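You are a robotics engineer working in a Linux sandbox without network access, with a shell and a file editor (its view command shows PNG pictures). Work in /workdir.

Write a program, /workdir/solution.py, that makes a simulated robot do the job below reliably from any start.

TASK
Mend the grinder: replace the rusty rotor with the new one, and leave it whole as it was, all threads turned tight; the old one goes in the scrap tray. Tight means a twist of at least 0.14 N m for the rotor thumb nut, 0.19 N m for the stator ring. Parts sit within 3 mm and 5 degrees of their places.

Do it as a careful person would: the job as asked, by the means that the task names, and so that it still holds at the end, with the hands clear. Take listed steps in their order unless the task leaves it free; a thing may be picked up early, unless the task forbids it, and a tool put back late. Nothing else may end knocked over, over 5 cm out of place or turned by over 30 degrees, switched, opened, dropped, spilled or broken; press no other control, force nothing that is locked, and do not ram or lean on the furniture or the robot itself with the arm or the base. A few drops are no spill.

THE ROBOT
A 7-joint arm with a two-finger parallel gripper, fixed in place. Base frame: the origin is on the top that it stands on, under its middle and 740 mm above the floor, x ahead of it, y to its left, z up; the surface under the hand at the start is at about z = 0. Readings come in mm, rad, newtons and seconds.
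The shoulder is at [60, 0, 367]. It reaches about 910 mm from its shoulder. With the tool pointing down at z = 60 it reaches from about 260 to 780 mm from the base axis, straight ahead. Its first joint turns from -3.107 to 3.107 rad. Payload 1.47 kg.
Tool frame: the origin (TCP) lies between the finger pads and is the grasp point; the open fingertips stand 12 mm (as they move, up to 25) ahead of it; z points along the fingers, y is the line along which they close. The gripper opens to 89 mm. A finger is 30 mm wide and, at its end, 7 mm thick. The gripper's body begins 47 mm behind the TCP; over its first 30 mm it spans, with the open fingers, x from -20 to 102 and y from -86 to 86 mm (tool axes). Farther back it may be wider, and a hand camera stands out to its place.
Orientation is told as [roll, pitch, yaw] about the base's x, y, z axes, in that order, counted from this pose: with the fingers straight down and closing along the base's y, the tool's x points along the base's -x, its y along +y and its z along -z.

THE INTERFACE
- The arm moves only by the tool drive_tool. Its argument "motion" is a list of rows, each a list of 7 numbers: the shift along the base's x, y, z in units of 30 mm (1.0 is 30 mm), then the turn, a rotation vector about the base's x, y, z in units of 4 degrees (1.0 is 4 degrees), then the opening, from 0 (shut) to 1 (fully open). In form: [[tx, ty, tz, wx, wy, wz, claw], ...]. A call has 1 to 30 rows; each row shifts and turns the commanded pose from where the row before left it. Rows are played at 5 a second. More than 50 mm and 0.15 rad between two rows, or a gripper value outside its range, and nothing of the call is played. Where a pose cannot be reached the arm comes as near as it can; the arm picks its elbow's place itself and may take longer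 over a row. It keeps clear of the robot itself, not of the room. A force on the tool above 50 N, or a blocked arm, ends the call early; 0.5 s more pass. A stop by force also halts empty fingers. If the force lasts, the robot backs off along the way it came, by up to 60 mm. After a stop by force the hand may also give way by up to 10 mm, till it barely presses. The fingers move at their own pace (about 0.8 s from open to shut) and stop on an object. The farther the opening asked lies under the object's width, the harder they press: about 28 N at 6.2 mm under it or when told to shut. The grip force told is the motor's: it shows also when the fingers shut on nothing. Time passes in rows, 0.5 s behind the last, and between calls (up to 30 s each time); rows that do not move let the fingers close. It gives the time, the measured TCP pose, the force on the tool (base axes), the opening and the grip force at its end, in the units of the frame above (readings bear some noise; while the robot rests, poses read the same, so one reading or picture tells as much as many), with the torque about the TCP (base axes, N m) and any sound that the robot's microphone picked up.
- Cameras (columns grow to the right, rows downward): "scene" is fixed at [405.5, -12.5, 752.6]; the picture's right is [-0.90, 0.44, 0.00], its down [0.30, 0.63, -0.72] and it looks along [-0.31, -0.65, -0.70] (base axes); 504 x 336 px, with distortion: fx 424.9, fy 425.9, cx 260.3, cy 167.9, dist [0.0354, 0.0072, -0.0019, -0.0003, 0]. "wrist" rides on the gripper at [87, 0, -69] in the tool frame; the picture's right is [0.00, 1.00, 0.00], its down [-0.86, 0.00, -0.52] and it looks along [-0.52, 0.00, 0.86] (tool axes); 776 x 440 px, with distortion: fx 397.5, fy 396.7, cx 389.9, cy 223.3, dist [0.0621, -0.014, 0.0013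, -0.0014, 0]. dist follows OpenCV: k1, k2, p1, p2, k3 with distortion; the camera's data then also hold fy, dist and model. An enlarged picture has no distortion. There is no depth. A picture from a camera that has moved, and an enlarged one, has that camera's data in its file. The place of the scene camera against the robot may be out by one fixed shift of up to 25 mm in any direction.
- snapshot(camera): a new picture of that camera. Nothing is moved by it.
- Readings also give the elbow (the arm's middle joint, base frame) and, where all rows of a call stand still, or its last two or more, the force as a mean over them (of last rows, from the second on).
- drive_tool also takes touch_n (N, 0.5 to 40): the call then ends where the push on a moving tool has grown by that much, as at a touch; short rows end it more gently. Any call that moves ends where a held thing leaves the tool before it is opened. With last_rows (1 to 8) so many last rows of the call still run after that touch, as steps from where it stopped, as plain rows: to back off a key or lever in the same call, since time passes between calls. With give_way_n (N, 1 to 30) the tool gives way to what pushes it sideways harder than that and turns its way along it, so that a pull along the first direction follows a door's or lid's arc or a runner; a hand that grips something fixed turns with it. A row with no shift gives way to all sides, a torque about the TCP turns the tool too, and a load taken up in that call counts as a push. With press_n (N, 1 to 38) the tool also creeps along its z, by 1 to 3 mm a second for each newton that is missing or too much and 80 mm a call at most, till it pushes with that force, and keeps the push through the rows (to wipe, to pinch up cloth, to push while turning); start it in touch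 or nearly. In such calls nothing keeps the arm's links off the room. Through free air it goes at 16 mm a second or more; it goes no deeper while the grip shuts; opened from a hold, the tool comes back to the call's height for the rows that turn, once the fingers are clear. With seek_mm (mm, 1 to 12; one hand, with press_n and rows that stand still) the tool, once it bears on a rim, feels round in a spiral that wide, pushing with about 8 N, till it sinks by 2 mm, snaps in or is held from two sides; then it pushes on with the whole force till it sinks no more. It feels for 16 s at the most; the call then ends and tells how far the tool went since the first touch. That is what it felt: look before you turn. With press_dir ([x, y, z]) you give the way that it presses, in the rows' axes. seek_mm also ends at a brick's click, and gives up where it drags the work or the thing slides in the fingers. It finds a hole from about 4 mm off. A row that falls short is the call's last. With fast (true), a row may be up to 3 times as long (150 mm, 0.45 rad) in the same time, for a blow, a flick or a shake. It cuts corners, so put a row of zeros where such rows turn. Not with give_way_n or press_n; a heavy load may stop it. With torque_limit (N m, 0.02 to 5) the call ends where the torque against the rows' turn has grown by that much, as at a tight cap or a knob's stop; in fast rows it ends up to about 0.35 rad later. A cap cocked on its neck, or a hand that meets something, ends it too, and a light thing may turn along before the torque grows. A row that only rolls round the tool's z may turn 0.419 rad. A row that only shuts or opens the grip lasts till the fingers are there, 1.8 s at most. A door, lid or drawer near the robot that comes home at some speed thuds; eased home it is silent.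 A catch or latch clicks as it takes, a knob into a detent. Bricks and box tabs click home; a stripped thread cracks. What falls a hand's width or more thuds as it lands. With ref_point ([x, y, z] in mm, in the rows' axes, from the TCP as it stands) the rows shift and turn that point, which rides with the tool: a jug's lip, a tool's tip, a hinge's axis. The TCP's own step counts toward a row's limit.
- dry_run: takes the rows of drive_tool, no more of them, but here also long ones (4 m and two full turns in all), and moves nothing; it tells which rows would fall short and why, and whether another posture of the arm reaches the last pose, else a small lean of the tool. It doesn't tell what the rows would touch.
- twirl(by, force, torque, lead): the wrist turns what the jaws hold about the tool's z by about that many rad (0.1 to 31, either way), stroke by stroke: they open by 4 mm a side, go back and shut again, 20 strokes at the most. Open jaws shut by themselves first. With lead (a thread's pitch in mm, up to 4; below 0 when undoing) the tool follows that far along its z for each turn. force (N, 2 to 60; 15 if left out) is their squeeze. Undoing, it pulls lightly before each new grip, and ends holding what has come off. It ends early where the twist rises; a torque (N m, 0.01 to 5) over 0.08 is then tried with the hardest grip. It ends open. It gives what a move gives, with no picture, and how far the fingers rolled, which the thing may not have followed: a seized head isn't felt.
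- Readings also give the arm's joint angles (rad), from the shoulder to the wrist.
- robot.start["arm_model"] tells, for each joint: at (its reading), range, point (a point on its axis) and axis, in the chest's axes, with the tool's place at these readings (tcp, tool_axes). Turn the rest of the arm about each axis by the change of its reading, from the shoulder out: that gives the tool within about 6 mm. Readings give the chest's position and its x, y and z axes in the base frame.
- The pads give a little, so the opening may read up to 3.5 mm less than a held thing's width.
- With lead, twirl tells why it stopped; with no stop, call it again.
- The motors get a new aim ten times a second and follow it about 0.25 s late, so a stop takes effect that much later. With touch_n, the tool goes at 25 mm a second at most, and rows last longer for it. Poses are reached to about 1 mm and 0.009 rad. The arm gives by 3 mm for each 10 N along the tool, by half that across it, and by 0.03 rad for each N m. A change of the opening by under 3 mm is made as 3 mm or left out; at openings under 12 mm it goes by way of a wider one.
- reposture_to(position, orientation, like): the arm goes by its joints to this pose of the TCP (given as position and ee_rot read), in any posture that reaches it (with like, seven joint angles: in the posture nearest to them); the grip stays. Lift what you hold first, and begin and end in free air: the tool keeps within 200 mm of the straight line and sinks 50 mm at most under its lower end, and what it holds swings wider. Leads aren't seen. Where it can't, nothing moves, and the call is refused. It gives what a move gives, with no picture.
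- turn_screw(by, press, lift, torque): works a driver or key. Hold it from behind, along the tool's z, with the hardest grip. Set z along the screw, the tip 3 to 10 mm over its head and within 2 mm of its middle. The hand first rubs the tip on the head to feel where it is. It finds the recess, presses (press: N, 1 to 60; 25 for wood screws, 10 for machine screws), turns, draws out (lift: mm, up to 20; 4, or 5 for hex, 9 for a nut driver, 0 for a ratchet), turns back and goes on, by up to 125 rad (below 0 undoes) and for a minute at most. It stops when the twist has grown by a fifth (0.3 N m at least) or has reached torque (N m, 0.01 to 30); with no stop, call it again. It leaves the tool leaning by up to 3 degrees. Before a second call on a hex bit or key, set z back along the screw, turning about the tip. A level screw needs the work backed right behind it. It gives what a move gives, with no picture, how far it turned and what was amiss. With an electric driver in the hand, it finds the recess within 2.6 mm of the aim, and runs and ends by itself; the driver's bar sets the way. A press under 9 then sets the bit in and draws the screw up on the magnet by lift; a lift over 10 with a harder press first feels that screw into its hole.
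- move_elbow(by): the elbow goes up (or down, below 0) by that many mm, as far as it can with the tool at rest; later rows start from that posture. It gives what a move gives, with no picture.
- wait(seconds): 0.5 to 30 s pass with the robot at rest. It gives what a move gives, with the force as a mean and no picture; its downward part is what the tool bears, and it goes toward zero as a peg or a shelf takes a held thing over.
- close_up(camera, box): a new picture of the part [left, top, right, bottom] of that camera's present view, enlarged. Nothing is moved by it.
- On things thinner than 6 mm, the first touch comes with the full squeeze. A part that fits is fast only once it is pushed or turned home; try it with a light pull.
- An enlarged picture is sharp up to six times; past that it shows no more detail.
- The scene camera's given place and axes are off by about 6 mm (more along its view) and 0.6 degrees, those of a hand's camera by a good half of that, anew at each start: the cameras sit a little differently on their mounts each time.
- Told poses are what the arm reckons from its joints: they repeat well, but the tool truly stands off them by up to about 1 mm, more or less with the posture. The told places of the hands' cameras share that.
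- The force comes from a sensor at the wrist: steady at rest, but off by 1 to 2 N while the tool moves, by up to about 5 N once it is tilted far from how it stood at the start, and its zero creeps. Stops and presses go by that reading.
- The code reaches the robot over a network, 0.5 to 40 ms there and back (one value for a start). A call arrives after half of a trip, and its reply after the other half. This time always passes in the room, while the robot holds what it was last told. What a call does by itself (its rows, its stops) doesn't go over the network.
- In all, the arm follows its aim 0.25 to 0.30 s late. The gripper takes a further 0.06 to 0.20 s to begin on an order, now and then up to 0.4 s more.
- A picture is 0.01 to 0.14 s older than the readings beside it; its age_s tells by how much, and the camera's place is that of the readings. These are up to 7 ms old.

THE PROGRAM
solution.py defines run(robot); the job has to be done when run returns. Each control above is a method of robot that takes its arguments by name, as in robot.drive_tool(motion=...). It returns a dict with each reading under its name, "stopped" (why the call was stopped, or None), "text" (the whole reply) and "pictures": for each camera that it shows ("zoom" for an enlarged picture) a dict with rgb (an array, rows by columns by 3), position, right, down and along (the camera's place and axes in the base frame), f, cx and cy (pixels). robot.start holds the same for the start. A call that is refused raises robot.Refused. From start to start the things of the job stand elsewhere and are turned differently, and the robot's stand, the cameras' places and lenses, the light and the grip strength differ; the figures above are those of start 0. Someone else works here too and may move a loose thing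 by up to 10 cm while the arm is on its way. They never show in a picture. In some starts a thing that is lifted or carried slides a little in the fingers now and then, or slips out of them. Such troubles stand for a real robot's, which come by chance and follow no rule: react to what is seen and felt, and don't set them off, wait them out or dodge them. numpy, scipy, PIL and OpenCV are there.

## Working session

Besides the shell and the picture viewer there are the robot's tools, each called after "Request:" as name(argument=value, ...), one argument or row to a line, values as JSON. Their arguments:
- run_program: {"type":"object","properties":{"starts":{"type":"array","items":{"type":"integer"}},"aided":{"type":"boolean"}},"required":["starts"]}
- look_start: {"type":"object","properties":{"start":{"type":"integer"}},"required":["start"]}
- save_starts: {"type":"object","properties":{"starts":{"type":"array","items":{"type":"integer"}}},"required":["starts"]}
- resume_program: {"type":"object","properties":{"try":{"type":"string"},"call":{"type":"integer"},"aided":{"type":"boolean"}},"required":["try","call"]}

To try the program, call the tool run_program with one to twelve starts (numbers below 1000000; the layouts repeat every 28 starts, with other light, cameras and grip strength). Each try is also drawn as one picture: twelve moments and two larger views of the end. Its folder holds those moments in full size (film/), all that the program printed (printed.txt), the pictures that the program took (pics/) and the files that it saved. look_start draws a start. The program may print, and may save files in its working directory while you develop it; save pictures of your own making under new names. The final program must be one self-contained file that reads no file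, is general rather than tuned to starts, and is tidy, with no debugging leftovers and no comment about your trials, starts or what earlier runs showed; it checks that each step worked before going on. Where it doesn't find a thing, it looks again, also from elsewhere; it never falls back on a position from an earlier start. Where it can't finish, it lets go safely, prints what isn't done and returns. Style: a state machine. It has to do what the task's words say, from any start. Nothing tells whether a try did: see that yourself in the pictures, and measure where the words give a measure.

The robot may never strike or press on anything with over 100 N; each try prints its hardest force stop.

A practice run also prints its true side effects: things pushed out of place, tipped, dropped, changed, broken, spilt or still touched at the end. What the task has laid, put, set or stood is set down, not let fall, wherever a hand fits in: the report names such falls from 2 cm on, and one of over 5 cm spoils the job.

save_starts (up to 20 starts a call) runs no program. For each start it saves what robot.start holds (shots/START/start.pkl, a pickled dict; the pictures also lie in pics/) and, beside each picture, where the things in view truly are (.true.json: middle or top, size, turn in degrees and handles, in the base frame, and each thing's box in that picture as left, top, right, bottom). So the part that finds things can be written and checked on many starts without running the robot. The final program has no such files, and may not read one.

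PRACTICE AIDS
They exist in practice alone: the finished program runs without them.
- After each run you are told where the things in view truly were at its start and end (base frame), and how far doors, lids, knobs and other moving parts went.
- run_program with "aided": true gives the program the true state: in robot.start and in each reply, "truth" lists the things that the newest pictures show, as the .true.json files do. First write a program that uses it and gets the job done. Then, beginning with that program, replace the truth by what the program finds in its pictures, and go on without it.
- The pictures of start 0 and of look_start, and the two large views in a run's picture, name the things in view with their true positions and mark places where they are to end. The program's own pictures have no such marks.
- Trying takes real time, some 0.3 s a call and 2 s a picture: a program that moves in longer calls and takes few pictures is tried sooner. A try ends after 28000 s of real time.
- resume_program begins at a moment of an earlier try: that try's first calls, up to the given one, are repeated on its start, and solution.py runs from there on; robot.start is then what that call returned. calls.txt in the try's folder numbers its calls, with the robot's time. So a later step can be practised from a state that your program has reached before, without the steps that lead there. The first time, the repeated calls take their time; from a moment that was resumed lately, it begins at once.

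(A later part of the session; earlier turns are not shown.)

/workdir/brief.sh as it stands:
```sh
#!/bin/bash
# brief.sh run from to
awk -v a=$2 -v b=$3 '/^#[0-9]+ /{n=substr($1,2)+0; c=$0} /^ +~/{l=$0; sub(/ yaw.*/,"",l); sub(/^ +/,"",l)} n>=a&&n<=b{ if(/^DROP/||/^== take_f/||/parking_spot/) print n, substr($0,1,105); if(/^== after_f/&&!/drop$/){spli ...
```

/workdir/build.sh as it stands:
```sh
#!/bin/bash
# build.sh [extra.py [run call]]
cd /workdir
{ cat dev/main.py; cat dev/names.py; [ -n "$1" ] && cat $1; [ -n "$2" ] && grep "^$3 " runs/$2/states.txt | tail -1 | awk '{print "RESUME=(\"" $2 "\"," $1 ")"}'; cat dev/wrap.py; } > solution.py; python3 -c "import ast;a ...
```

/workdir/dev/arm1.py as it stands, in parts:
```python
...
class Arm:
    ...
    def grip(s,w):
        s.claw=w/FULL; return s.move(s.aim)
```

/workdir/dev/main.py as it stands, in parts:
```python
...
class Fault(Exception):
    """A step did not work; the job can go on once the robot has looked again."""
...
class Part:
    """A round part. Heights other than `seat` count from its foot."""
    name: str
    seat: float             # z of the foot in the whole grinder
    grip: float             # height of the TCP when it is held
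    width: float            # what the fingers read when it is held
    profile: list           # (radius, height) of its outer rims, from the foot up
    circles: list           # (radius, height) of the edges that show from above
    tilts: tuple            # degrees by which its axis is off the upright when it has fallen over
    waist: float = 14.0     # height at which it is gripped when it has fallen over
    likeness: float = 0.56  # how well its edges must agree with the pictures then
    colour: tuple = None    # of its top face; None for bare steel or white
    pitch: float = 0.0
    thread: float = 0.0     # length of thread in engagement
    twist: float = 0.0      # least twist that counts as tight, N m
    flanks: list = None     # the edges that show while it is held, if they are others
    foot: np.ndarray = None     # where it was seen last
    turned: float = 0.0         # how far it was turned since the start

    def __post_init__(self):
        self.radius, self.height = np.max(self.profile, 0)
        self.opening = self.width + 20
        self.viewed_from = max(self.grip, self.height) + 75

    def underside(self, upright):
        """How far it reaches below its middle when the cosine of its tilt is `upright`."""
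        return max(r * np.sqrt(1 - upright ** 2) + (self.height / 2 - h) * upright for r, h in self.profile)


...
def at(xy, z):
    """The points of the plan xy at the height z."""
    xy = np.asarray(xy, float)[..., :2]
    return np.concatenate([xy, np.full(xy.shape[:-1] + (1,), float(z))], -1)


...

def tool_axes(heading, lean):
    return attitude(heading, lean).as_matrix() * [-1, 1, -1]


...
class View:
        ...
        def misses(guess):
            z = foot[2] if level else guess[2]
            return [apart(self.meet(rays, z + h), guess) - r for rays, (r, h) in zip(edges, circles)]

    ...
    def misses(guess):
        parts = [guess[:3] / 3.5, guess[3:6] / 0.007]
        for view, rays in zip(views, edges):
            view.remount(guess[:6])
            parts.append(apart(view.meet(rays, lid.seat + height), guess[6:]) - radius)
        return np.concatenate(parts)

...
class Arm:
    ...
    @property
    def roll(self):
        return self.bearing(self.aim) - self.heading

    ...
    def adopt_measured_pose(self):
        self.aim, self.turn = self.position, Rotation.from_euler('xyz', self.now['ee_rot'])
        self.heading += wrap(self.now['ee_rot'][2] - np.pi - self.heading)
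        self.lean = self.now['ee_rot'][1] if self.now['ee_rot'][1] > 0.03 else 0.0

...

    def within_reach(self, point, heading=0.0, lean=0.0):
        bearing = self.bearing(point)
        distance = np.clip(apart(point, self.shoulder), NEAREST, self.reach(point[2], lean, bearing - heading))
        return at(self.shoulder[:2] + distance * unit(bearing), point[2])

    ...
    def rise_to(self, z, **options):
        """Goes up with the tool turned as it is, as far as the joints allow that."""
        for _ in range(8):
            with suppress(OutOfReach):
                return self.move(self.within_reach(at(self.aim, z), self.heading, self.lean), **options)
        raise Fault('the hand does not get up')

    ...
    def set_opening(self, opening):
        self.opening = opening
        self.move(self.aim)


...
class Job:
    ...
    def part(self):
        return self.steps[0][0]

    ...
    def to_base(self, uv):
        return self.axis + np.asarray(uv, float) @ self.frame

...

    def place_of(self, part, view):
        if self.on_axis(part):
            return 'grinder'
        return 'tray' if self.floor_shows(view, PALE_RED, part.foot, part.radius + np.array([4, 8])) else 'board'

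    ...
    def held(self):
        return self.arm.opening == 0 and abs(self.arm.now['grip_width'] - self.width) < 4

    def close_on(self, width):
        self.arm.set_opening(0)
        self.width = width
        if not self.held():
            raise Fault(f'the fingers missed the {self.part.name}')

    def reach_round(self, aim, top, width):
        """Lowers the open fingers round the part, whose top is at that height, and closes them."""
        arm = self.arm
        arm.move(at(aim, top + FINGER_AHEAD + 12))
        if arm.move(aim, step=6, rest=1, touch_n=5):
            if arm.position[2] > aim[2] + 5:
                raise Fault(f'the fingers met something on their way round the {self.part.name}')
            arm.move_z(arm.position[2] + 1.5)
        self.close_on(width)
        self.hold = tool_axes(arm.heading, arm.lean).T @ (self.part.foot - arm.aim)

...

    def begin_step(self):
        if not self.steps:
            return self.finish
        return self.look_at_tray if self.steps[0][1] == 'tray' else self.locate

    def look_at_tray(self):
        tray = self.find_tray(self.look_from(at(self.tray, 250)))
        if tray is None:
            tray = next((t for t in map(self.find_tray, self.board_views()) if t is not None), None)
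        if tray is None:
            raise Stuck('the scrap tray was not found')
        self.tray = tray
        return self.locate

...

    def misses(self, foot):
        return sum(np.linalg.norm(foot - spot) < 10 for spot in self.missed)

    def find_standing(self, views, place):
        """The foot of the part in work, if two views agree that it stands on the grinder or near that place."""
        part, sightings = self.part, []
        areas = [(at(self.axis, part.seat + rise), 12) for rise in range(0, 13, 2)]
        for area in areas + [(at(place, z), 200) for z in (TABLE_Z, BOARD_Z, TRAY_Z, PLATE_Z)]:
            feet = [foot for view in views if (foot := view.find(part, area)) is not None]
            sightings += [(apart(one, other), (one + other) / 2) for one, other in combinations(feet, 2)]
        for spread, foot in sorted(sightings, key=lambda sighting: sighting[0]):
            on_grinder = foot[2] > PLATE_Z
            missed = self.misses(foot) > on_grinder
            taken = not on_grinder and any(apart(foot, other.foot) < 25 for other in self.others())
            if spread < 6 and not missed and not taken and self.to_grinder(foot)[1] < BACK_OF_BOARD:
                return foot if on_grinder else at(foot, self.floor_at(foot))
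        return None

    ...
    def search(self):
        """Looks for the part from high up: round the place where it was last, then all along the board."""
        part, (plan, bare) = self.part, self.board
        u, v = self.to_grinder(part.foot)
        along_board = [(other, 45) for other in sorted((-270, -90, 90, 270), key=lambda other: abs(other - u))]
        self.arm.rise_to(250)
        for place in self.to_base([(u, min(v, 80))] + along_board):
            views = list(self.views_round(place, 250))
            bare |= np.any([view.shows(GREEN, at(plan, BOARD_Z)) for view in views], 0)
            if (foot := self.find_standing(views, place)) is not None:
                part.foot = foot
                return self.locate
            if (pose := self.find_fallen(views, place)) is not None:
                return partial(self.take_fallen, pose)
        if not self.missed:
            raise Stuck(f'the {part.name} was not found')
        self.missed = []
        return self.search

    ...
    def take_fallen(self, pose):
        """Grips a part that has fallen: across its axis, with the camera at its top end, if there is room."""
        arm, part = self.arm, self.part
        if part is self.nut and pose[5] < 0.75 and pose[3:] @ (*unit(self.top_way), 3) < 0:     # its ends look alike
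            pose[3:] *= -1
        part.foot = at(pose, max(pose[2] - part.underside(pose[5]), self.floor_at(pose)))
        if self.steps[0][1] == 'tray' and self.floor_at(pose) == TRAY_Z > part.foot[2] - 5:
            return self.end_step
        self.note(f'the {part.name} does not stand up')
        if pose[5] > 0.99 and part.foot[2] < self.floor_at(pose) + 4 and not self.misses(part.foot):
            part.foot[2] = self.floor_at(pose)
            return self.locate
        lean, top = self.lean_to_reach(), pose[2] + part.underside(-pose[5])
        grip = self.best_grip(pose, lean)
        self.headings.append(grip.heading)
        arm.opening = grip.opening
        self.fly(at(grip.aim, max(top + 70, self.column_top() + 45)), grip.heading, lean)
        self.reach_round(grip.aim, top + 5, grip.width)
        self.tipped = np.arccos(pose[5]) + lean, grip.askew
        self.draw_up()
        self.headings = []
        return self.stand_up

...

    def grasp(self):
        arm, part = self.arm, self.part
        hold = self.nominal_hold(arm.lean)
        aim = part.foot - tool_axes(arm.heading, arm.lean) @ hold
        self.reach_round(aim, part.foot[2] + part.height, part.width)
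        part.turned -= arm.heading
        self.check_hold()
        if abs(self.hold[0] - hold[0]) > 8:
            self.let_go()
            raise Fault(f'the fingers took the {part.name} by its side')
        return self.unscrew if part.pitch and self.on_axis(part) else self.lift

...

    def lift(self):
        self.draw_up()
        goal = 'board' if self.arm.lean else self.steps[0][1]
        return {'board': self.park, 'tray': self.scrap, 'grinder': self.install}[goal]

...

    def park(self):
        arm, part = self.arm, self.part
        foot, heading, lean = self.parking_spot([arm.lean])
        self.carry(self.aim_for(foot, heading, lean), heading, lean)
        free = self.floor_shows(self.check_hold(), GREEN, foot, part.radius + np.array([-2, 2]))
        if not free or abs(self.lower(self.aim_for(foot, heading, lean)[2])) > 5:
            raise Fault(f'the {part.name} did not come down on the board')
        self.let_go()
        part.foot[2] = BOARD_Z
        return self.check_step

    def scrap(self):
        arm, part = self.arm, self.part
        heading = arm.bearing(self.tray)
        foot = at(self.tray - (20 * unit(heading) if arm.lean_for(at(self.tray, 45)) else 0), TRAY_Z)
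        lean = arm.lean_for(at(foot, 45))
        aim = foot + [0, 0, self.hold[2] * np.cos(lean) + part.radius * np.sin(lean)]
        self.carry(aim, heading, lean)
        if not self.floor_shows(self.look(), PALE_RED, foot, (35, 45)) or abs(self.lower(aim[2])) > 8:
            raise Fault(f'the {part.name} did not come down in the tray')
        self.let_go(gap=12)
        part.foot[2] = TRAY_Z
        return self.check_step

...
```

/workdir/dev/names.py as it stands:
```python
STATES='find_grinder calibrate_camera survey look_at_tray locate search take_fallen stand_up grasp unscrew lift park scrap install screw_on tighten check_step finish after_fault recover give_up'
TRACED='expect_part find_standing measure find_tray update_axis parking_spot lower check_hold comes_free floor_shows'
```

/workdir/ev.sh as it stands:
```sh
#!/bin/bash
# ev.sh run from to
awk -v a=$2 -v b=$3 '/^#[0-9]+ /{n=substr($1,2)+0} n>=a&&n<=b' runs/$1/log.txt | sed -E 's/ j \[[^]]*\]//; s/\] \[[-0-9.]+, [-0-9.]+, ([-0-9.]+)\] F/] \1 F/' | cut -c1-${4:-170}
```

Request:
run_program(
  starts=[27,25,9,17,5],
  aided=true,
)

```text
start 27: the program ran to its end; ended at 317 s after 155 calls; force stops 0; side effects: none; picture: runs/038_start27/film.png
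truly, at the start (base frame, mm): new rotor middle [364.0, -327.0, 21.0], turned 164.0 degrees; grinder hopper middle [330.0, -475.0, 134.0], turned 90.0 degrees; hopper lid middle [330.0, -475.0, 165.0], turned 90.0 degrees; stator ring middle [330.0, -475.0, 89.0], turned 90.0 degrees; scrap top [305.0, -745.0, 13.0], turned 90.0 degrees; colloid grinder middle [273.0, -482.0, 56.0], turned 90.0 degrees; grinder leaflet middle [-31.0, -464.0, 133.0], turned 74.0 degrees; grinder kit board middle [285.0, -475.0, 5.0], turned 90.0 degrees
truly, at the end (base frame, mm): new rotor middle [364.0, -327.0, 21.0], turned 164.0 degrees; grinder hopper middle [475.0, -647.0, 27.0], turned -128.0 degrees; hopper lid middle [210.0, -595.0, 22.0], turned 83.0 degrees; rotor thumb nut middle [330.0, -475.0, 100.0], turned 90.0 degrees; stator ring middle [330.0, -475.0, 89.0], turned 90.0 degrees; scrap top [300.0, -752.0, 13.0], turned 88.0 degrees; colloid grinder middle [273.0, -482.0, 56.0], turned 90.0 degrees
Not finished: the hopper was not found. Still to do: hopper to the board; stator ring to the board; thumb nut to the board; rusty rotor to the tray; new rotor to the grinder; thumb nut to the grinder; stator ring to the grinder; hopper to the grinder; hopper lid to the grinder.
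t 317 hopper lid#35:stopped in row 13: the held thing left the to; hopper#154:the hopper was not found

start 25: the program ran to its end; ended at 2105 s after 1108 calls; force stops 0; side effects: none; picture: runs/038_start25/film.png
truly, at the start (base frame, mm): new rotor middle [483.0, 537.0, 21.0], turned 5.0 degrees; grinder hopper middle [530.0, 375.0, 134.0], turned 90.0 degrees; hopper lid middle [530.0, 375.0, 165.0], turned 90.0 degrees; stator ring middle [530.0, 375.0, 89.0], turned 90.0 degrees; scrap top [505.0, 105.0, 13.0], turned 90.0 degrees; colloid grinder middle [473.0, 368.0, 56.0], turned 90.0 degrees; grinder kit board middle [485.0, 375.0, 5.0], turned 90.0 degrees; grinder leaflet middle [185.0, 413.0, 133.0], turned 83.0 degrees; scrap tray middle [505.0, 105.0, 22.0], turned 90.0 degrees
truly, at the end (base frame, mm): grinder hopper middle [530.0, 374.0, 134.0], turned -45.0 degrees; hopper lid middle [530.0, 373.0, 165.0], turned -78.0 degrees; stator ring middle [530.0, 374.0, 89.0], turned -171.0 degrees; rusty rotor middle [500.0, 100.0, 25.0], turned -167.0 degrees; scrap top [504.0, 100.0, 13.0], turned 90.0 degrees; colloid grinder middle [473.0, 368.0, 56.0], turned 90.0 degrees; grinder kit board middle [485.0, 375.0, 5.0], turned 90.0 degrees; scrap tray middle [504.0, 100.0, 22.0], turned 90.0 degrees; grinder leaflet middle [185.0, 413.0, 133.0], turned 83.0 degrees
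The grinder is whole and tight with its new rotor; the rusty one lies in the scrap tray.
t 2105 hopper lid#65:the fingers met something on their way round ; hopper lid#92:the fingers met something on their way round ; hopper lid#122:stopped in row 5: the held thing left the too; hopper lid#149:t

start 9: the program ran to its end; ended at 745 s after 461 calls; force stops 0; side effects: none; picture: runs/038_start9/film.png
truly, at the start (base frame, mm): new rotor middle [483.0, -432.0, 21.0], turned -15.0 degrees; grinder hopper middle [375.0, -530.0, 134.0], turned 0.0 degrees; hopper lid middle [375.0, -530.0, 165.0], turned 0.0 degrees; stator ring middle [375.0, -530.0, 89.0], turned 0.0 degrees; scrap top [105.0, -505.0, 13.0], turned 0.0 degrees; grinder leaflet middle [405.0, -168.0, 133.0], turned -10.0 degrees
truly, at the end (base frame, mm): grinder hopper middle [374.0, -530.0, 134.0], turned 1.0 degrees; hopper lid middle [374.0, -529.0, 165.0], turned 53.0 degrees; stator ring middle [375.0, -530.0, 89.0], turned 74.0 degrees; rusty rotor middle [104.0, -505.0, 25.0], turned -26.0 degrees; scrap top [105.0, -505.0, 13.0], turned 0.0 degrees; colloid grinder middle [368.0, -473.0, 56.0], turned 0.0 degrees; grinder kit board middle [375.0, -485.0, 5.0], turned 0.0 degrees; scrap tray middle [105.0, -505.0, 22.0], turned 0.0 degrees; grinder leaflet middle [405.0, -168.0, 133.0], turned -10.0 degrees
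The grinder is whole and tight with its new rotor; the rusty one lies in the scrap tray.
t 745 thumb nut#275:the thumb nut is not where it was left

start 17: the program ran to its end; ended at 1530 s after 839 calls; force stops 0; side effects: none; picture: runs/038_start17/film.png
truly, at the start (base frame, mm): new rotor middle [474.0, -448.0, 21.0], turned 124.0 degrees; grinder hopper middle [286.0, -534.0, 134.0], turned 45.0 degrees; hopper lid middle [286.0, -534.0, 165.0], turned 45.0 degrees; stator ring middle [286.0, -534.0, 89.0], turned 45.0 degrees; scrap top [78.0, -707.0, 13.0], turned 45.0 degrees; grinder leaflet middle [125.0, -233.0, 133.0], turned 47.0 degrees; colloid grinder middle [241.0, -499.0, 56.0], turned 45.0 degrees; grinder kit board middle [254.0, -502.0, 5.0], turned 45.0 degrees
truly, at the end (base frame, mm): grinder hopper middle [287.0, -534.0, 134.0], turned -7.0 degrees; hopper lid middle [287.0, -534.0, 165.0], turned 108.0 degrees; stator ring middle [286.0, -534.0, 89.0], turned 52.0 degrees; rusty rotor middle [77.0, -706.0, 25.0], turned 12.0 degrees; scrap top [78.0, -707.0, 13.0], turned 45.0 degrees; colloid grinder middle [241.0, -499.0, 56.0], turned 45.0 degrees; grinder kit board middle [254.0, -502.0, 5.0], turned 45.0 degrees; grinder leaflet middle [125.0, -233.0, 133.0], turned 47.0 degrees; scrap tray middle [78.0, -707.0, 22.0], turned 45.0 degrees
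The grinder is whole and tight with its new rotor; the rusty one lies in the scrap tray.
t 1530 rusty rotor#456:the fingers met something on their way round ; rusty rotor#481:the fingers met something on their way round ; rusty rotor#509:the fingers missed the rusty rotor; hopper#726:the hopper

start 5: the program ran to its end; ended at 826 s after 507 calls; force stops 0; side effects: none; picture: runs/038_start5/film.png
truly, at the start (base frame, mm): new rotor middle [428.0, -298.0, 21.0], turned -22.0 degrees; grinder hopper middle [380.0, -425.0, 134.0], turned 90.0 degrees; hopper lid middle [380.0, -425.0, 165.0], turned 90.0 degrees; stator ring middle [380.0, -425.0, 89.0], turned 90.0 degrees; scrap top [355.0, -695.0, 13.0], turned 90.0 degrees; grinder leaflet middle [25.0, -451.0, 133.0], turned 75.0 degrees
truly, at the end (base frame, mm): grinder hopper middle [381.0, -426.0, 134.0], turned 90.0 degrees; hopper lid middle [381.0, -426.0, 165.0], turned 90.0 degrees; stator ring middle [380.0, -425.0, 89.0], turned -97.0 degrees; rusty rotor middle [350.0, -678.0, 25.0], turned 74.0 degrees; scrap top [355.0, -695.0, 13.0], turned 90.0 degrees; colloid grinder middle [323.0, -432.0, 56.0], turned 90.0 degrees; grinder kit board middle [335.0, -425.0, 5.0], turned 90.0 degrees; scrap tray middle [355.0, -695.0, 22.0], turned 90.0 degrees; grinder leaflet middle [25.0, -451.0, 133.0], turned 75.0 degrees
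The grinder is whole and tight with its new rotor; the rusty one lies in the scrap tray.
t 826
```

```bash
cd /workdir && for s in 27 17; do echo "--- $s"; ./brief.sh 038_start$s 0 3000 | cut -c1-170 | grep -v "parking_spot (0.00) ->" | head -40; done; echo; ./brief.sh 038_start25 0 330 | cut -c1-170 | grep -v "parking_spot (0.00) ->" | head -24; grep "best_pose\|find_standing" runs/038_start27/log.txt | tail -18 | cut -c1-130
```

```text
--- 27
35 [hopper lid] stopped in row 13: the held thing left the tool; the commanded pose is n @ [257.7, -594.3, 124.9] ~ hopper lid [257.0, -598.0, 22.0] tilt 0
76 DROP hopper from [-38. -20.] 132 to [-131. -133.] 27.0 tilt 74
--- 17
39 DROP hopper lid from [25.  2.] 172 to [25.  1.] 172.0 tilt 0
61 == take_fallen [hopper lid] [301.93, -515.28, 172.38, -0.02, 0.0, 1.0]
68    . parking_spot (0.00) 0.00 -> ([357.44, -365.91, 9.0], -1.09, 0.00) 
113 DROP hopper from [50.  3.] 132 to [288.   6.] 36.0 tilt 74
204 == take_fallen [hopper] [484.36, -326.71, 36.09, 0.86, 0.43, 0.27]
210    . parking_spot [1.29, 1.05] 0.00 -> ([485.44, -269.91, 9.0], 1.23, 1.29) 
275 DROP stator ring from [77. 78.] 117 to [101.  28.] 38.0 tilt 90
298 == take_fallen [stator ring] [335.88, -443.03, 38.49, 0.83, 0.56, 0.02]
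304    . parking_spot [1.3, 1.05] 0.00 -> ([533.44, -317.91, 9.0], -1.59, 1.30) 
392 DROP thumb nut from [-112.  -29.] 71 to [-112.  -30.] 16.0 tilt 0
437 DROP rusty rotor from [-92.  -5.] 96 to [-93.  -5.] 21.0 tilt 0
456 [rusty rotor] the fingers met something on their way round the rusty rotor @ [222.2, -602.6, 43.2] ~ rusty rotor [223.0, -603.0, 21.0] tilt 0
477 == take_fallen [rusty rotor] [222.27, -602.62, 21.1, 0.02, 0.0, 1.0]
481 [rusty rotor] the fingers met something on their way round the rusty rotor @ [217.4, -606.2, 43.7] ~ rusty rotor [223.0, -603.0, 21.0] tilt 0
504 == take_fallen [rusty rotor] [222.27, -602.52, 20.6, 0.0, 0.03, 1.0]
509 [rusty rotor] the fingers missed the rusty rotor @ [218.4, -608.5, 50.6] ~ rusty rotor [224.0, -603.0, 21.0] tilt 0
535 == take_fallen [rusty rotor] [222.27, -602.82, 20.56, 0.02, 0.04, 1.0]
541    . parking_spot (0.00) 0.00 -> ([501.44, -333.91, 9.0], -3.35, 0.00) 
587 DROP new rotor from [ 3. -2.] 116 to [ 0. -1.] 81.0 tilt 0
726 [hopper] the hopper is not where it was left @ #726 snapshot wrist ] ~ stator ring [286.0, -534.0, 89.0] tilt 0
748 == take_fallen [hopper] [395.45, -334.4, 36.89, 0.6, 0.75, 0.27]
754    . parking_spot [1.3, 1.05] 0.00 -> ([533.44, -333.91, 9.0], 0.99, 1.30) 
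757 [hopper] stopped in row 17: the arm was blocked (forearm on something outside); the c @ [535.7, -342.3, 59.3] ~ grinder hopper [542.0, -334.0, 43.0] tilt 2
758 [hopper] stopped in row 2: the arm was blocked; the commanded pose is now the measure @ [537.2, -339.8, 61.3] ~ grinder hopper [543.0, -332.0, 45.0] tilt 2
759 [hopper] stopped in row 2: the arm was blocked; the commanded pose is now the measure @ [537.1, -338.4, 61.2] ~ grinder hopper [543.0, -330.0, 45.0] tilt 2
760    . parking_spot [1.3, 1.05] 0.00 -> ([501.44, -301.91, 9.0], 1.10, 1.30) 
808 DROP hopper lid from [-91.  48.] 117 to [-92.  48.] 22.0 tilt 0

38 DROP hopper lid from [-72.  36.] 152 to [-69.  36.] 32.0 tilt 31
60 == take_fallen [hopper lid] [493.42, 303.59, 32.54, -0.0, -0.53, 0.85]
65 [hopper lid] the fingers met something on their way round the hopper lid @ [492.7, 304.6, 76.8] ~ hopper lid [494.0, 305.0, 32.0] tilt 31
87 == take_fallen [hopper lid] [493.82, 303.59, 32.47, 0.02, -0.51, 0.86]
92 [hopper lid] the fingers met something on their way round the hopper lid @ [492.6, 305.6, 76.9] ~ hopper lid [494.0, 305.0, 32.0] tilt 31
114 == take_fallen [hopper lid] [493.72, 303.79, 32.57, -0.0, -0.55, 0.84]
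121    . parking_spot [0.58, 0.58] 0.00 -> ([585.69, 238.21, 9.0], 0.43, 0.58) 
122 [hopper lid] stopped in row 5: the held thing left the tool; the commanded pose is no @ [499.0, 291.4, 170.8] ~ hopper lid [500.0, 302.0, 31.0] tilt 26
144 == take_fallen [hopper lid] [499.62, 300.51, 31.47, -0.0, -0.43, 0.9]
149 [hopper lid] the fingers met something on their way round the hopper lid @ [499.7, 301.5, 77.0] ~ hopper lid [500.0, 302.0, 31.0] tilt 26
170 == take_fallen [hopper lid] [499.62, 300.11, 30.87, 0.02, -0.44, 0.9]
174 [hopper lid] the fingers met something on their way round the hopper lid @ [499.5, 300.8, 77.1] ~ hopper lid [500.0, 302.0, 31.0] tilt 26
196 == take_fallen [hopper lid] [499.62, 300.11, 31.23, 0.02, -0.43, 0.9]
203    . parking_spot [0.45, 0.45] 0.00 -> ([537.69, 222.21, 9.0], 0.44, 0.45) 
249 DROP hopper from [-73. -32.] 132 to [-96. -45.] 36.0 tilt 76
270 == take_fallen [hopper] [575.32, 276.82, 36.33, 0.49, -0.84, 0.23]
276    . parking_spot [1.3, 1.05] 0.00 -> ([585.69, 270.21, 9.0], 1.97, 1.30) 
   . find_standing (., ., .) [350.41, -512.19] -> None 
   . best_pose hopper 133354 (0.35, [380.41, -424.59, 44.49, -0.52, -0.82, 0.22]) 11.1s
   . best_pose hopper 60996 (0.52, [320.41, -477.19, 93.1, -0.31, 0.0, -0.95]) 10.0s
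   . best_pose hopper 2255 (0.53, [328.91, -477.79, 88.23, 0.06, 0.25, 0.96]) 2.5s
   . find_standing (., ., .) [284.97, -564.43] -> None 
   . best_pose hopper 124292 (0.39, [279.97, -717.93, 39.7, 0.02, 0.98, -0.2]) 12.2s
   . best_pose hopper 60996 (0.47, [329.97, -483.13, 93.3, 0.0, 0.33, 0.94]) 8.9s
   . best_pose hopper 2255 (0.52, [329.57, -478.13, 88.4, 0.0, 0.27, 0.96]) 2.2s
   . find_standing (., ., .) [284.97, -384.43] -> None 
   . best_pose hopper 127466 (0.41, [413.97, -484.43, 38.49, -0.99, 0.0, 0.11]) 9.3s
   . best_pose hopper 60996 (0.55, [320.87, -474.43, 91.8, -0.27, 0.0, -0.96]) 9.3s
   . best_pose hopper 2255 (0.50, [329.77, -478.53, 87.91, -0.0, 0.27, 0.96]) 2.1s
   . find_standing (., ., .) [284.97, -744.43] -> None 
   . best_pose hopper 162058 (0.38, [396.97, -641.83, 38.09, 0.95, -0.18, 0.24]) 11.7s
   . best_pose hopper 0 (0.00, None) 0.3s
   . find_standing (., ., .) [284.97, -204.43] -> None 
   . best_pose hopper 158240 (0.28, [119.47, -190.33, 30.5, 0.99, 0.0, -0.12]) 6.3s
   . best_pose hopper 0 (0.00, None) 0.3s
```

```bash
cd /workdir && python3 - <<'E'
s=open('dev/main.py').read()
def rep(a,b):
    global s
    assert s.count(a)==1,a
    s=s.replace(a,b)
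rep('''        """Looks for the part from high up: round the place where it was last, then all along the board."""
''','''        """Looks for the part from high up: round the place where it was last, along the board, and in front of it."""
''')
rep('''        along_board = [(other, 45) for other in sorted((-270, -90, 90, 270), key=lambda other: abs(other - u))]
        self.arm.rise_to(250)
        for place in self.to_base([(u, min(v, 80))] + along_board):
''','''        along = sorted((-270, -90, 90, 270), key=lambda other: abs(other - u))
        self.arm.rise_to(250)
        for place in self.to_base([(u, min(v, 80))] + [(other, row) for row in (45, -110) for other in along]):
''')
rep("    turned: float = 0.0         # how far it was turned since the start","    turned: float = 0.0         # how far the hand has turned it in all")
open('dev/main.py','w').write(s)
E
awk 'length>120{print NR": "length}' dev/main.py; python3 -m pyflakes dev/main.py 2>&1 | head; grep -n "def \|^class " dev/main.py | wc -l; python3 - <<'E'
import ast,re
src=open('/workdir/dev/main.py').read(); t=ast.parse(src)
names=[n.name for n in ast.walk(t) if isinstance(n,(ast.FunctionDef,ast.ClassDef))]
for n in names:
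    if len(re.findall(r'\b'+n+r'\b',src))<2 and not n.startswith('__'): print('unused',n)
for n in re.findall(r'\b[A-Z][A-Z_]{2,}\b',src):
    if len(re.findall(r'\b'+n+r'\b',src))<2: print('const once',n)
print('no doc:',[n.name for n in ast.walk(t) if isinstance(n,ast.FunctionDef) and not ast.get_docstring(n)])
E
cut -d' ' -f1 runs/038_start27/states.txt | tr '\n' ' '; grep -n "^#7[4-8] " runs/038_start27/log.txt | cut -c1-90
```

```text
python3.13: No module named pyflakes
138
const once INTER_CUBIC
const once BORDER_REPLICATE
const once CC_STAT_AREA
const once MORPH_OPEN
const once MORPH_CLOSE
no doc: ['unit', 'wrap', 'tool_axes', 'largest_patch', 'run', '__post_init__', '__init__', 'remount', 'rays', 'unhidden', 'misses', '__init__', 'position', 'roll', 'axes', 'adopt_measured_pose', 'bearing', 'within_reach', 'move_z', 'swing', 'follow', 'set_opening', '__init__', 'run', 'part', 'to_base', 'to_grinder', 'on_axis', 'place_of', 'standing', 'others', 'look', 'held', 'close_on', 'held_foot', 'begin_step', 'look_at_tray', 'misses', 'grasp', 'lift', 'park', 'scrap', 'end_step', 'finish', 'after_fault', 'misses', 'plate_match', 'cost']
26 63 131:#74 dr1 t90 [350.0, -511.1, 181.3] [0.0, 0.0, 2.087] F [0.11, -0.06, -0.1] Tz 0.0 j [-
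134:#75 dr4 t92 [350.0, -511.2, 181.3] [0.0, 0.002, 2.087] F [0.11, -0.05, 0.09] Tz 0.0 j 
136:#76 snapshot wrist 
141:#77 dr1 t93 [350.0, -511.1, 181.3] [0.0, 0.002, 2.087] F [0.08, -0.06, 0.09] Tz 0.0 j 
143:#78 dr3 t94 [349.8, -511.5, 226.7] [0.0, 0.002, 2.089] F [0.3, -0.2, 0.3] Tz -0.01 j [
```

```bash
cd /workdir && python3 - <<'E'
s=open('dev/main.py').read()
def doc(sig,text,ind=8):
    global s
    assert s.count(sig+'\n')==1,sig
    s=s.replace(sig+'\n',sig+'\n'+' '*ind+'"""'+text+'"""\n')
doc("def tool_axes(heading, lean):","The tool's x, y and z as columns.",4)
doc("    def roll(self):","How far the wrist is rolled from the pose in which the camera is on the side away from the shoulder.")
doc("    def within_reach(self, point, heading=0.0, lean=0.0):","The nearest point on the same bearing and at the same height that the TCP gets to.")
doc("    def place_of(self, part, view):","Where the part stands: on the grinder, in the tray or on the board.")
doc("    def close_on(self, width):","Shuts the fingers and checks that they hold something of that width.")
doc("    def begin_step(self):","A step is a part and where it has to go.")
doc("    def look_at_tray(self):","Measures the tray's place anew, while the hand is still empty.")
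doc("    def misses(self, foot):","How often the part in work was not to be had at that place.")
doc("    def grasp(self):","Takes the standing part and checks how it sits in the fingers.")
doc("    def lift(self):","Raises the part. One that was taken with a leaning hand is first put down nearer by.")
doc("    def park(self):","Stands the held part on a bare spot of the board.")
doc("    def scrap(self):","Sets the held part down in the tray.")
s=s.replace("def misses(self, foot)","def misses_at(self, foot)").replace("self.misses(","self.misses_at(")
open('dev/main.py','w').write(s)
E
awk 'length>120{print NR": "length}' dev/main.py
cat > dev/x_adopt.py <<'E'

def PRE(job):
    job.arm.adopt_measured_pose(); job.arm.opening=job.arm.now['grip_width']; job.robot.n=76
    job.hopper.foot=at(job.arm.aim,9); job.find_grinder=job.search
    es=job.end_step
    def stop(): es(); print('step done'); return None
    job.end_step=stop
E
./build.sh dev/x_adopt.py 038_start27 63
```

```text
(no output)
```

Request:
resume_program(
  try="runs/038_start27",
  call=76,
  aided=true,
)

```text
start 27: the program ran to its end; ended at 1015 s after 363 calls; force stops 0; side effects: wc hopper on the floor; picture: runs/039_start27/film.png
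truly, at the start (base frame, mm): new rotor middle [364.0, -327.0, 21.0], turned 164.0 degrees; grinder hopper middle [330.0, -475.0, 134.0], turned 90.0 degrees; hopper lid middle [330.0, -475.0, 165.0], turned 90.0 degrees; stator ring middle [330.0, -475.0, 89.0], turned 90.0 degrees; scrap top [305.0, -745.0, 13.0], turned 90.0 degrees; colloid grinder middle [273.0, -482.0, 56.0], turned 90.0 degrees; grinder leaflet middle [-31.0, -464.0, 133.0], turned 74.0 degrees; grinder kit board middle [285.0, -475.0, 5.0], turned 90.0 degrees
truly, at the end (base frame, mm): new rotor middle [364.0, -327.0, 21.0], turned 164.0 degrees; hopper lid middle [210.0, -595.0, 22.0], turned 83.0 degrees; rotor thumb nut middle [330.0, -475.0, 100.0], turned 90.0 degrees; stator ring middle [330.0, -475.0, 89.0], turned 90.0 degrees; scrap top [300.0, -752.0, 13.0], turned 88.0 degrees
Not finished: the hopper was not found. Still to do: hopper to the board; stator ring to the board; thumb nut to the board; rusty rotor to the tray; new rotor to the grinder; thumb nut to the grinder; stator ring to the grinder; hopper to the grinder; hopper lid to the grinder.
t 1015 hopper#165:the fingers missed the hopper; hopper#192:the fingers missed the hopper; hopper#438:the hopper was not found
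```

```bash
cd /workdir && grep -n "^== \|~ grinder hopper" runs/039_start27/log.txt | head -14 | cut -c1-150; ./ev.sh 039_start27 160 166 170 | head -20;  ./ev.sh 039_start27 187 193 170 | head -20
```

```text
1:== search [hopper]
3:      ~ grinder hopper [474.0, -640.0, 27.0] tilt 74 yaw -171.0 rel [124.6, -129.6, -222.3]
5:      ~ grinder hopper [475.0, -647.0, 27.0] tilt 74 yaw -128.0 rel [100.7, -92.1, -223.3]
136:== take_fallen [hopper] [475.2, -646.6, 27.49, 0.96, 0.05, 0.28]
143:      ~ grinder hopper [489.0, -635.0, 26.0] tilt 75 yaw -117.0 rel [-0.9, 11.5, -14.4]
144:== after_fault [hopper] the fingers missed the hopper
145:== recover [hopper]
147:      ~ grinder hopper [489.0, -634.0, 26.0] tilt 75 yaw -119.0 rel [-0.7, 11.8, -13.7]
149:== search [hopper]
179:== take_fallen [hopper] [488.7, -634.2, 27.22, 0.93, 0.25, 0.26]
187:      ~ grinder hopper [503.0, -623.0, 26.0] tilt 75 yaw -107.0 rel [1.0, 7.6, -13.6]
188:== after_fault [hopper] the fingers missed the hopper
189:== recover [hopper]
191:      ~ grinder hopper [515.0, -614.0, 23.0] tilt 75 yaw -83.0 rel [12.9, 16.6, -15.7]
#160 snapshot wrist 
   . best_pose hopper 2255 (0.65, [475.2, -646.6, 27.49, 0.96, 0.05, 0.28]) 1.4s
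== take_fallen [hopper] [475.2, -646.6, 27.49, 0.96, 0.05, 0.28]
#161 dr13 t323 [490.0, -646.3, 165.8] 2.141 F [0.4, 0.1, 0.0] Tz -0.02 w 89.0 0 
#162 dr2 t324 [490.3, -645.8, 164.5] 2.145 F [0.1, 0.3, 0.4] Tz -0.02 w 89.0 0 
   . settle 1 [0.7, 0.05, 0.5]
#163 dr2 t324 [490.5, -646.4, 104.6] 2.145 F [0.5, 0.1, 0.0] Tz -0.03 w 89.0 0 
#164 dr12 t328 [489.7, -646.0, 39.9] 2.145 F [0.3, 0.2, -0.2] Tz -0.02 w 89.0 0 
#165 dr1 t330 [489.9, -646.5, 40.4] 2.145 F [-0.12, 0.17, 1.2] Tz -0.01 w 46.7 28 
      ~ grinder hopper [489.0, -635.0, 26.0] tilt 75 yaw -117.0 rel [-0.9, 11.5, -14.4]
== after_fault [hopper] the fingers missed the hopper
== recover [hopper]
#166 dr1 t331 [489.7, -645.8, 39.7] 2.145 F [0.3, 0.05, 0.56] Tz -0.02 w 78.1 0 
      ~ grinder hopper [489.0, -634.0, 26.0] tilt 75 yaw -119.0 rel [-0.7, 11.8, -13.7]
#187 dr13 t378 [503.2, -631.4, 166.5] 2.168 F [0.5, -0.2, 0.0] Tz -0.02 w 89.0 0 
#188 dr2 t380 [503.6, -631.3, 164.7] 2.17 F [0.3, -0.1, -0.2] Tz -0.02 w 89.0 0 
#189 dr2 t380 [502.2, -630.5, 164.8] 2.17 F [0.3, -0.1, 0.0] Tz -0.02 w 89.0 0 
   . settle 2 [-0.49, 0.01, 0.8]
#190 dr2 t381 [502.5, -631.1, 105.7] 2.169 F [0.4, 0.0, 0.6] Tz -0.02 w 89.0 0 
#191 dr12 t385 [501.9, -630.3, 39.3] 2.17 F [0.4, -0.1, 0.0] Tz -0.02 w 89.0 0 
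#192 dr1 t387 [502.0, -630.6, 39.6] 2.171 F [-0.32, 0.01, 1.52] Tz -0.01 w 45.1 27 
      ~ grinder hopper [503.0, -623.0, 26.0] tilt 75 yaw -107.0 rel [1.0, 7.6, -13.6]
== after_fault [hopper] the fingers missed the hopper
== recover [hopper]
#193 dr1 t388 [502.1, -630.6, 38.7] 2.169 F [0.34, 0.18, 0.36] Tz -0.03 w 78.1 0 
      ~ grinder hopper [515.0, -614.0, 23.0] tilt 75 yaw -83.0 rel [12.9, 16.6, -15.7]
```

View /workdir/runs/039_start27/film.png

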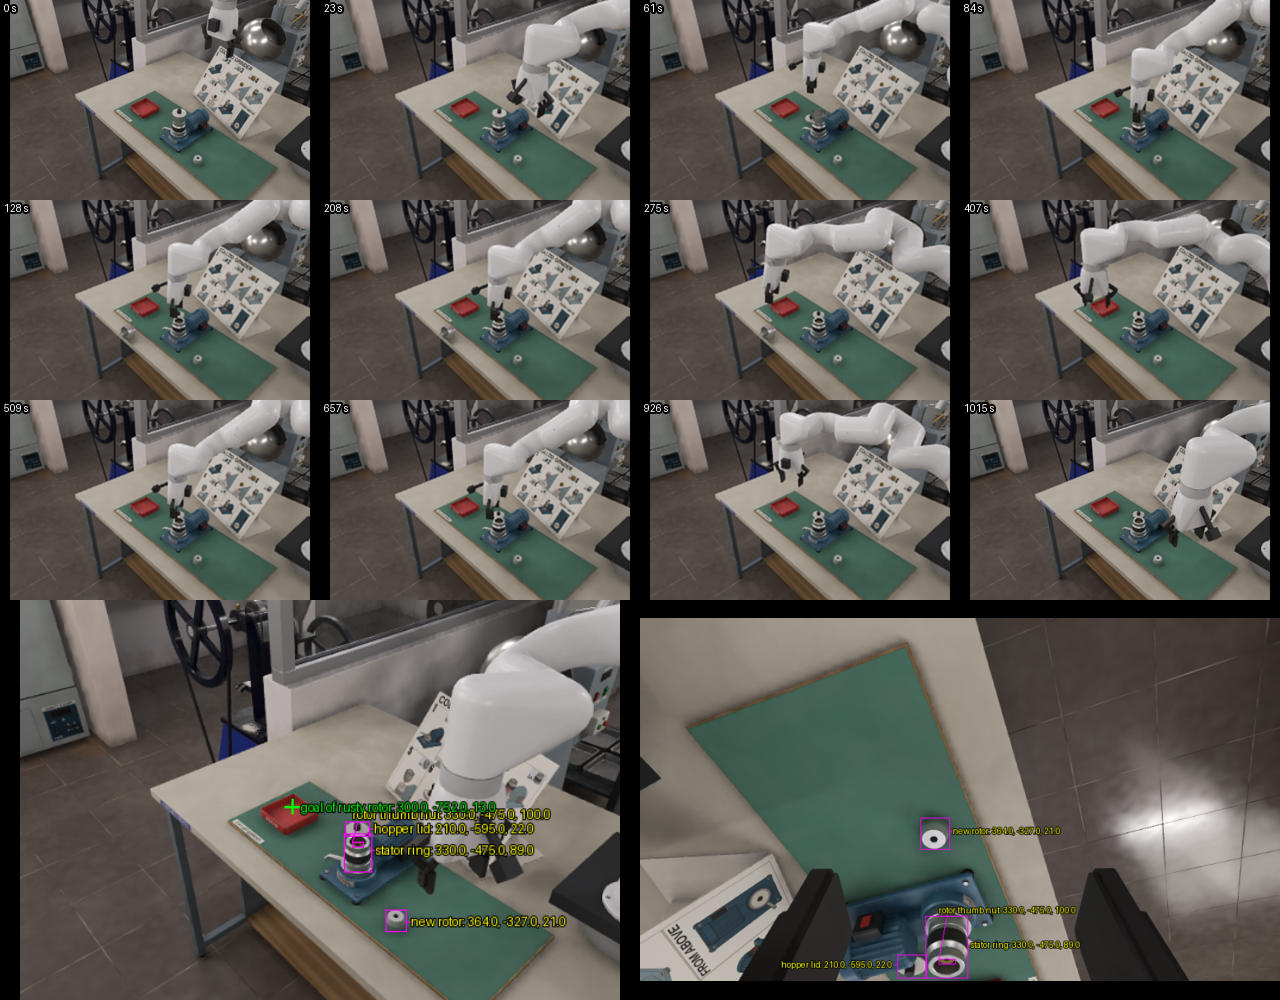

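```bash
cd /workdir && python3 - <<'E'
s=open('dev/main.py').read()
def rep(a,b):
    global s
    assert s.count(a)==1,a
    s=s.replace(a,b)
rep('''    def close_on(self, width):
        """Shuts the fingers and checks that they hold something of that width."""
        self.arm.set_opening(0)
        self.width = width
        if not self.held():
            raise Fault(f'the fingers missed the {self.part.name}')

    def reach_round(self, aim, top, width):
''','''    def close_on(self, width, slack=0.0):
        """Shuts the fingers and checks that they hold something of that width, give or take `slack`."""
        self.arm.set_opening(0)
        self.width = float(np.clip(self.arm.now['grip_width'], width - slack, width + slack))
        if not self.held():
            raise Fault(f'the fingers missed the {self.part.name}')

    def reach_round(self, aim, top, width, slack=0.0):
''')
rep("        self.close_on(width)\n        self.hold = tool_axes","        self.close_on(width, slack)\n        self.hold = tool_axes")
rep('''        self.reach_round(grip.aim, top + 5, grip.width)
        self.tipped = np.arccos(pose[5]) + lean, grip.askew
''','''        self.reach_round(grip.aim, top + 5, grip.width, slack=grip.width / 4)
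        self.tipped = np.arccos(pose[5]) + lean, grip.askew if abs(self.width - grip.width) < 4 else np.pi
''')
open('dev/main.py','w').write(s)
E
./build.sh dev/x_adopt.py 038_start27 63
```

```text
(no output)
```

Request:
resume_program(
  try="runs/038_start27",
  call=76,
  aided=true,
)

```text
start 27: the program ran to its end; ended at 468 s after 157 calls; force stops 0; side effects: none; picture: runs/040_start27/film.png
truly, at the start (base frame, mm): new rotor middle [364.0, -327.0, 21.0], turned 164.0 degrees; grinder hopper middle [330.0, -475.0, 134.0], turned 90.0 degrees; hopper lid middle [330.0, -475.0, 165.0], turned 90.0 degrees; stator ring middle [330.0, -475.0, 89.0], turned 90.0 degrees; scrap top [305.0, -745.0, 13.0], turned 90.0 degrees; colloid grinder middle [273.0, -482.0, 56.0], turned 90.0 degrees; grinder leaflet middle [-31.0, -464.0, 133.0], turned 74.0 degrees; grinder kit board middle [285.0, -475.0, 5.0], turned 90.0 degrees
truly, at the end (base frame, mm): new rotor middle [364.0, -327.0, 21.0], turned 164.0 degrees; grinder hopper middle [226.0, -372.0, 34.0], turned 96.0 degrees; hopper lid middle [210.0, -595.0, 22.0], turned 83.0 degrees; rotor thumb nut middle [330.0, -475.0, 100.0], turned 90.0 degrees; stator ring middle [330.0, -475.0, 89.0], turned 90.0 degrees; scrap top [300.0, -752.0, 13.0], turned 88.0 degrees; colloid grinder middle [273.0, -482.0, 56.0], turned 90.0 degrees; grinder kit board middle [285.0, -475.0, 5.0], turned 90.0 degrees; grinder leaflet middle [-31.0, -464.0, 133.0], turned 74.0 degrees; scrap tray middle [300.0, -752.0, 22.0], turned 88.0 degrees
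step done
t 468
```

```bash
cd /workdir && cp dev/main.py dev/main_v5.py && cp dev/main.py solution.py && python3 -c "import solution" && awk 'length>120' solution.py; grep -n "open(\|truth\|print(" solution.py
```

```text
1299:        print('The grinder is whole and tight with its new rotor; the rusty one lies in the scrap tray.')
1337:            print(f'The hand could not draw back: {fault}.')
1339:        print(f'Not finished: {reason}. Still to do: {left}.')
```

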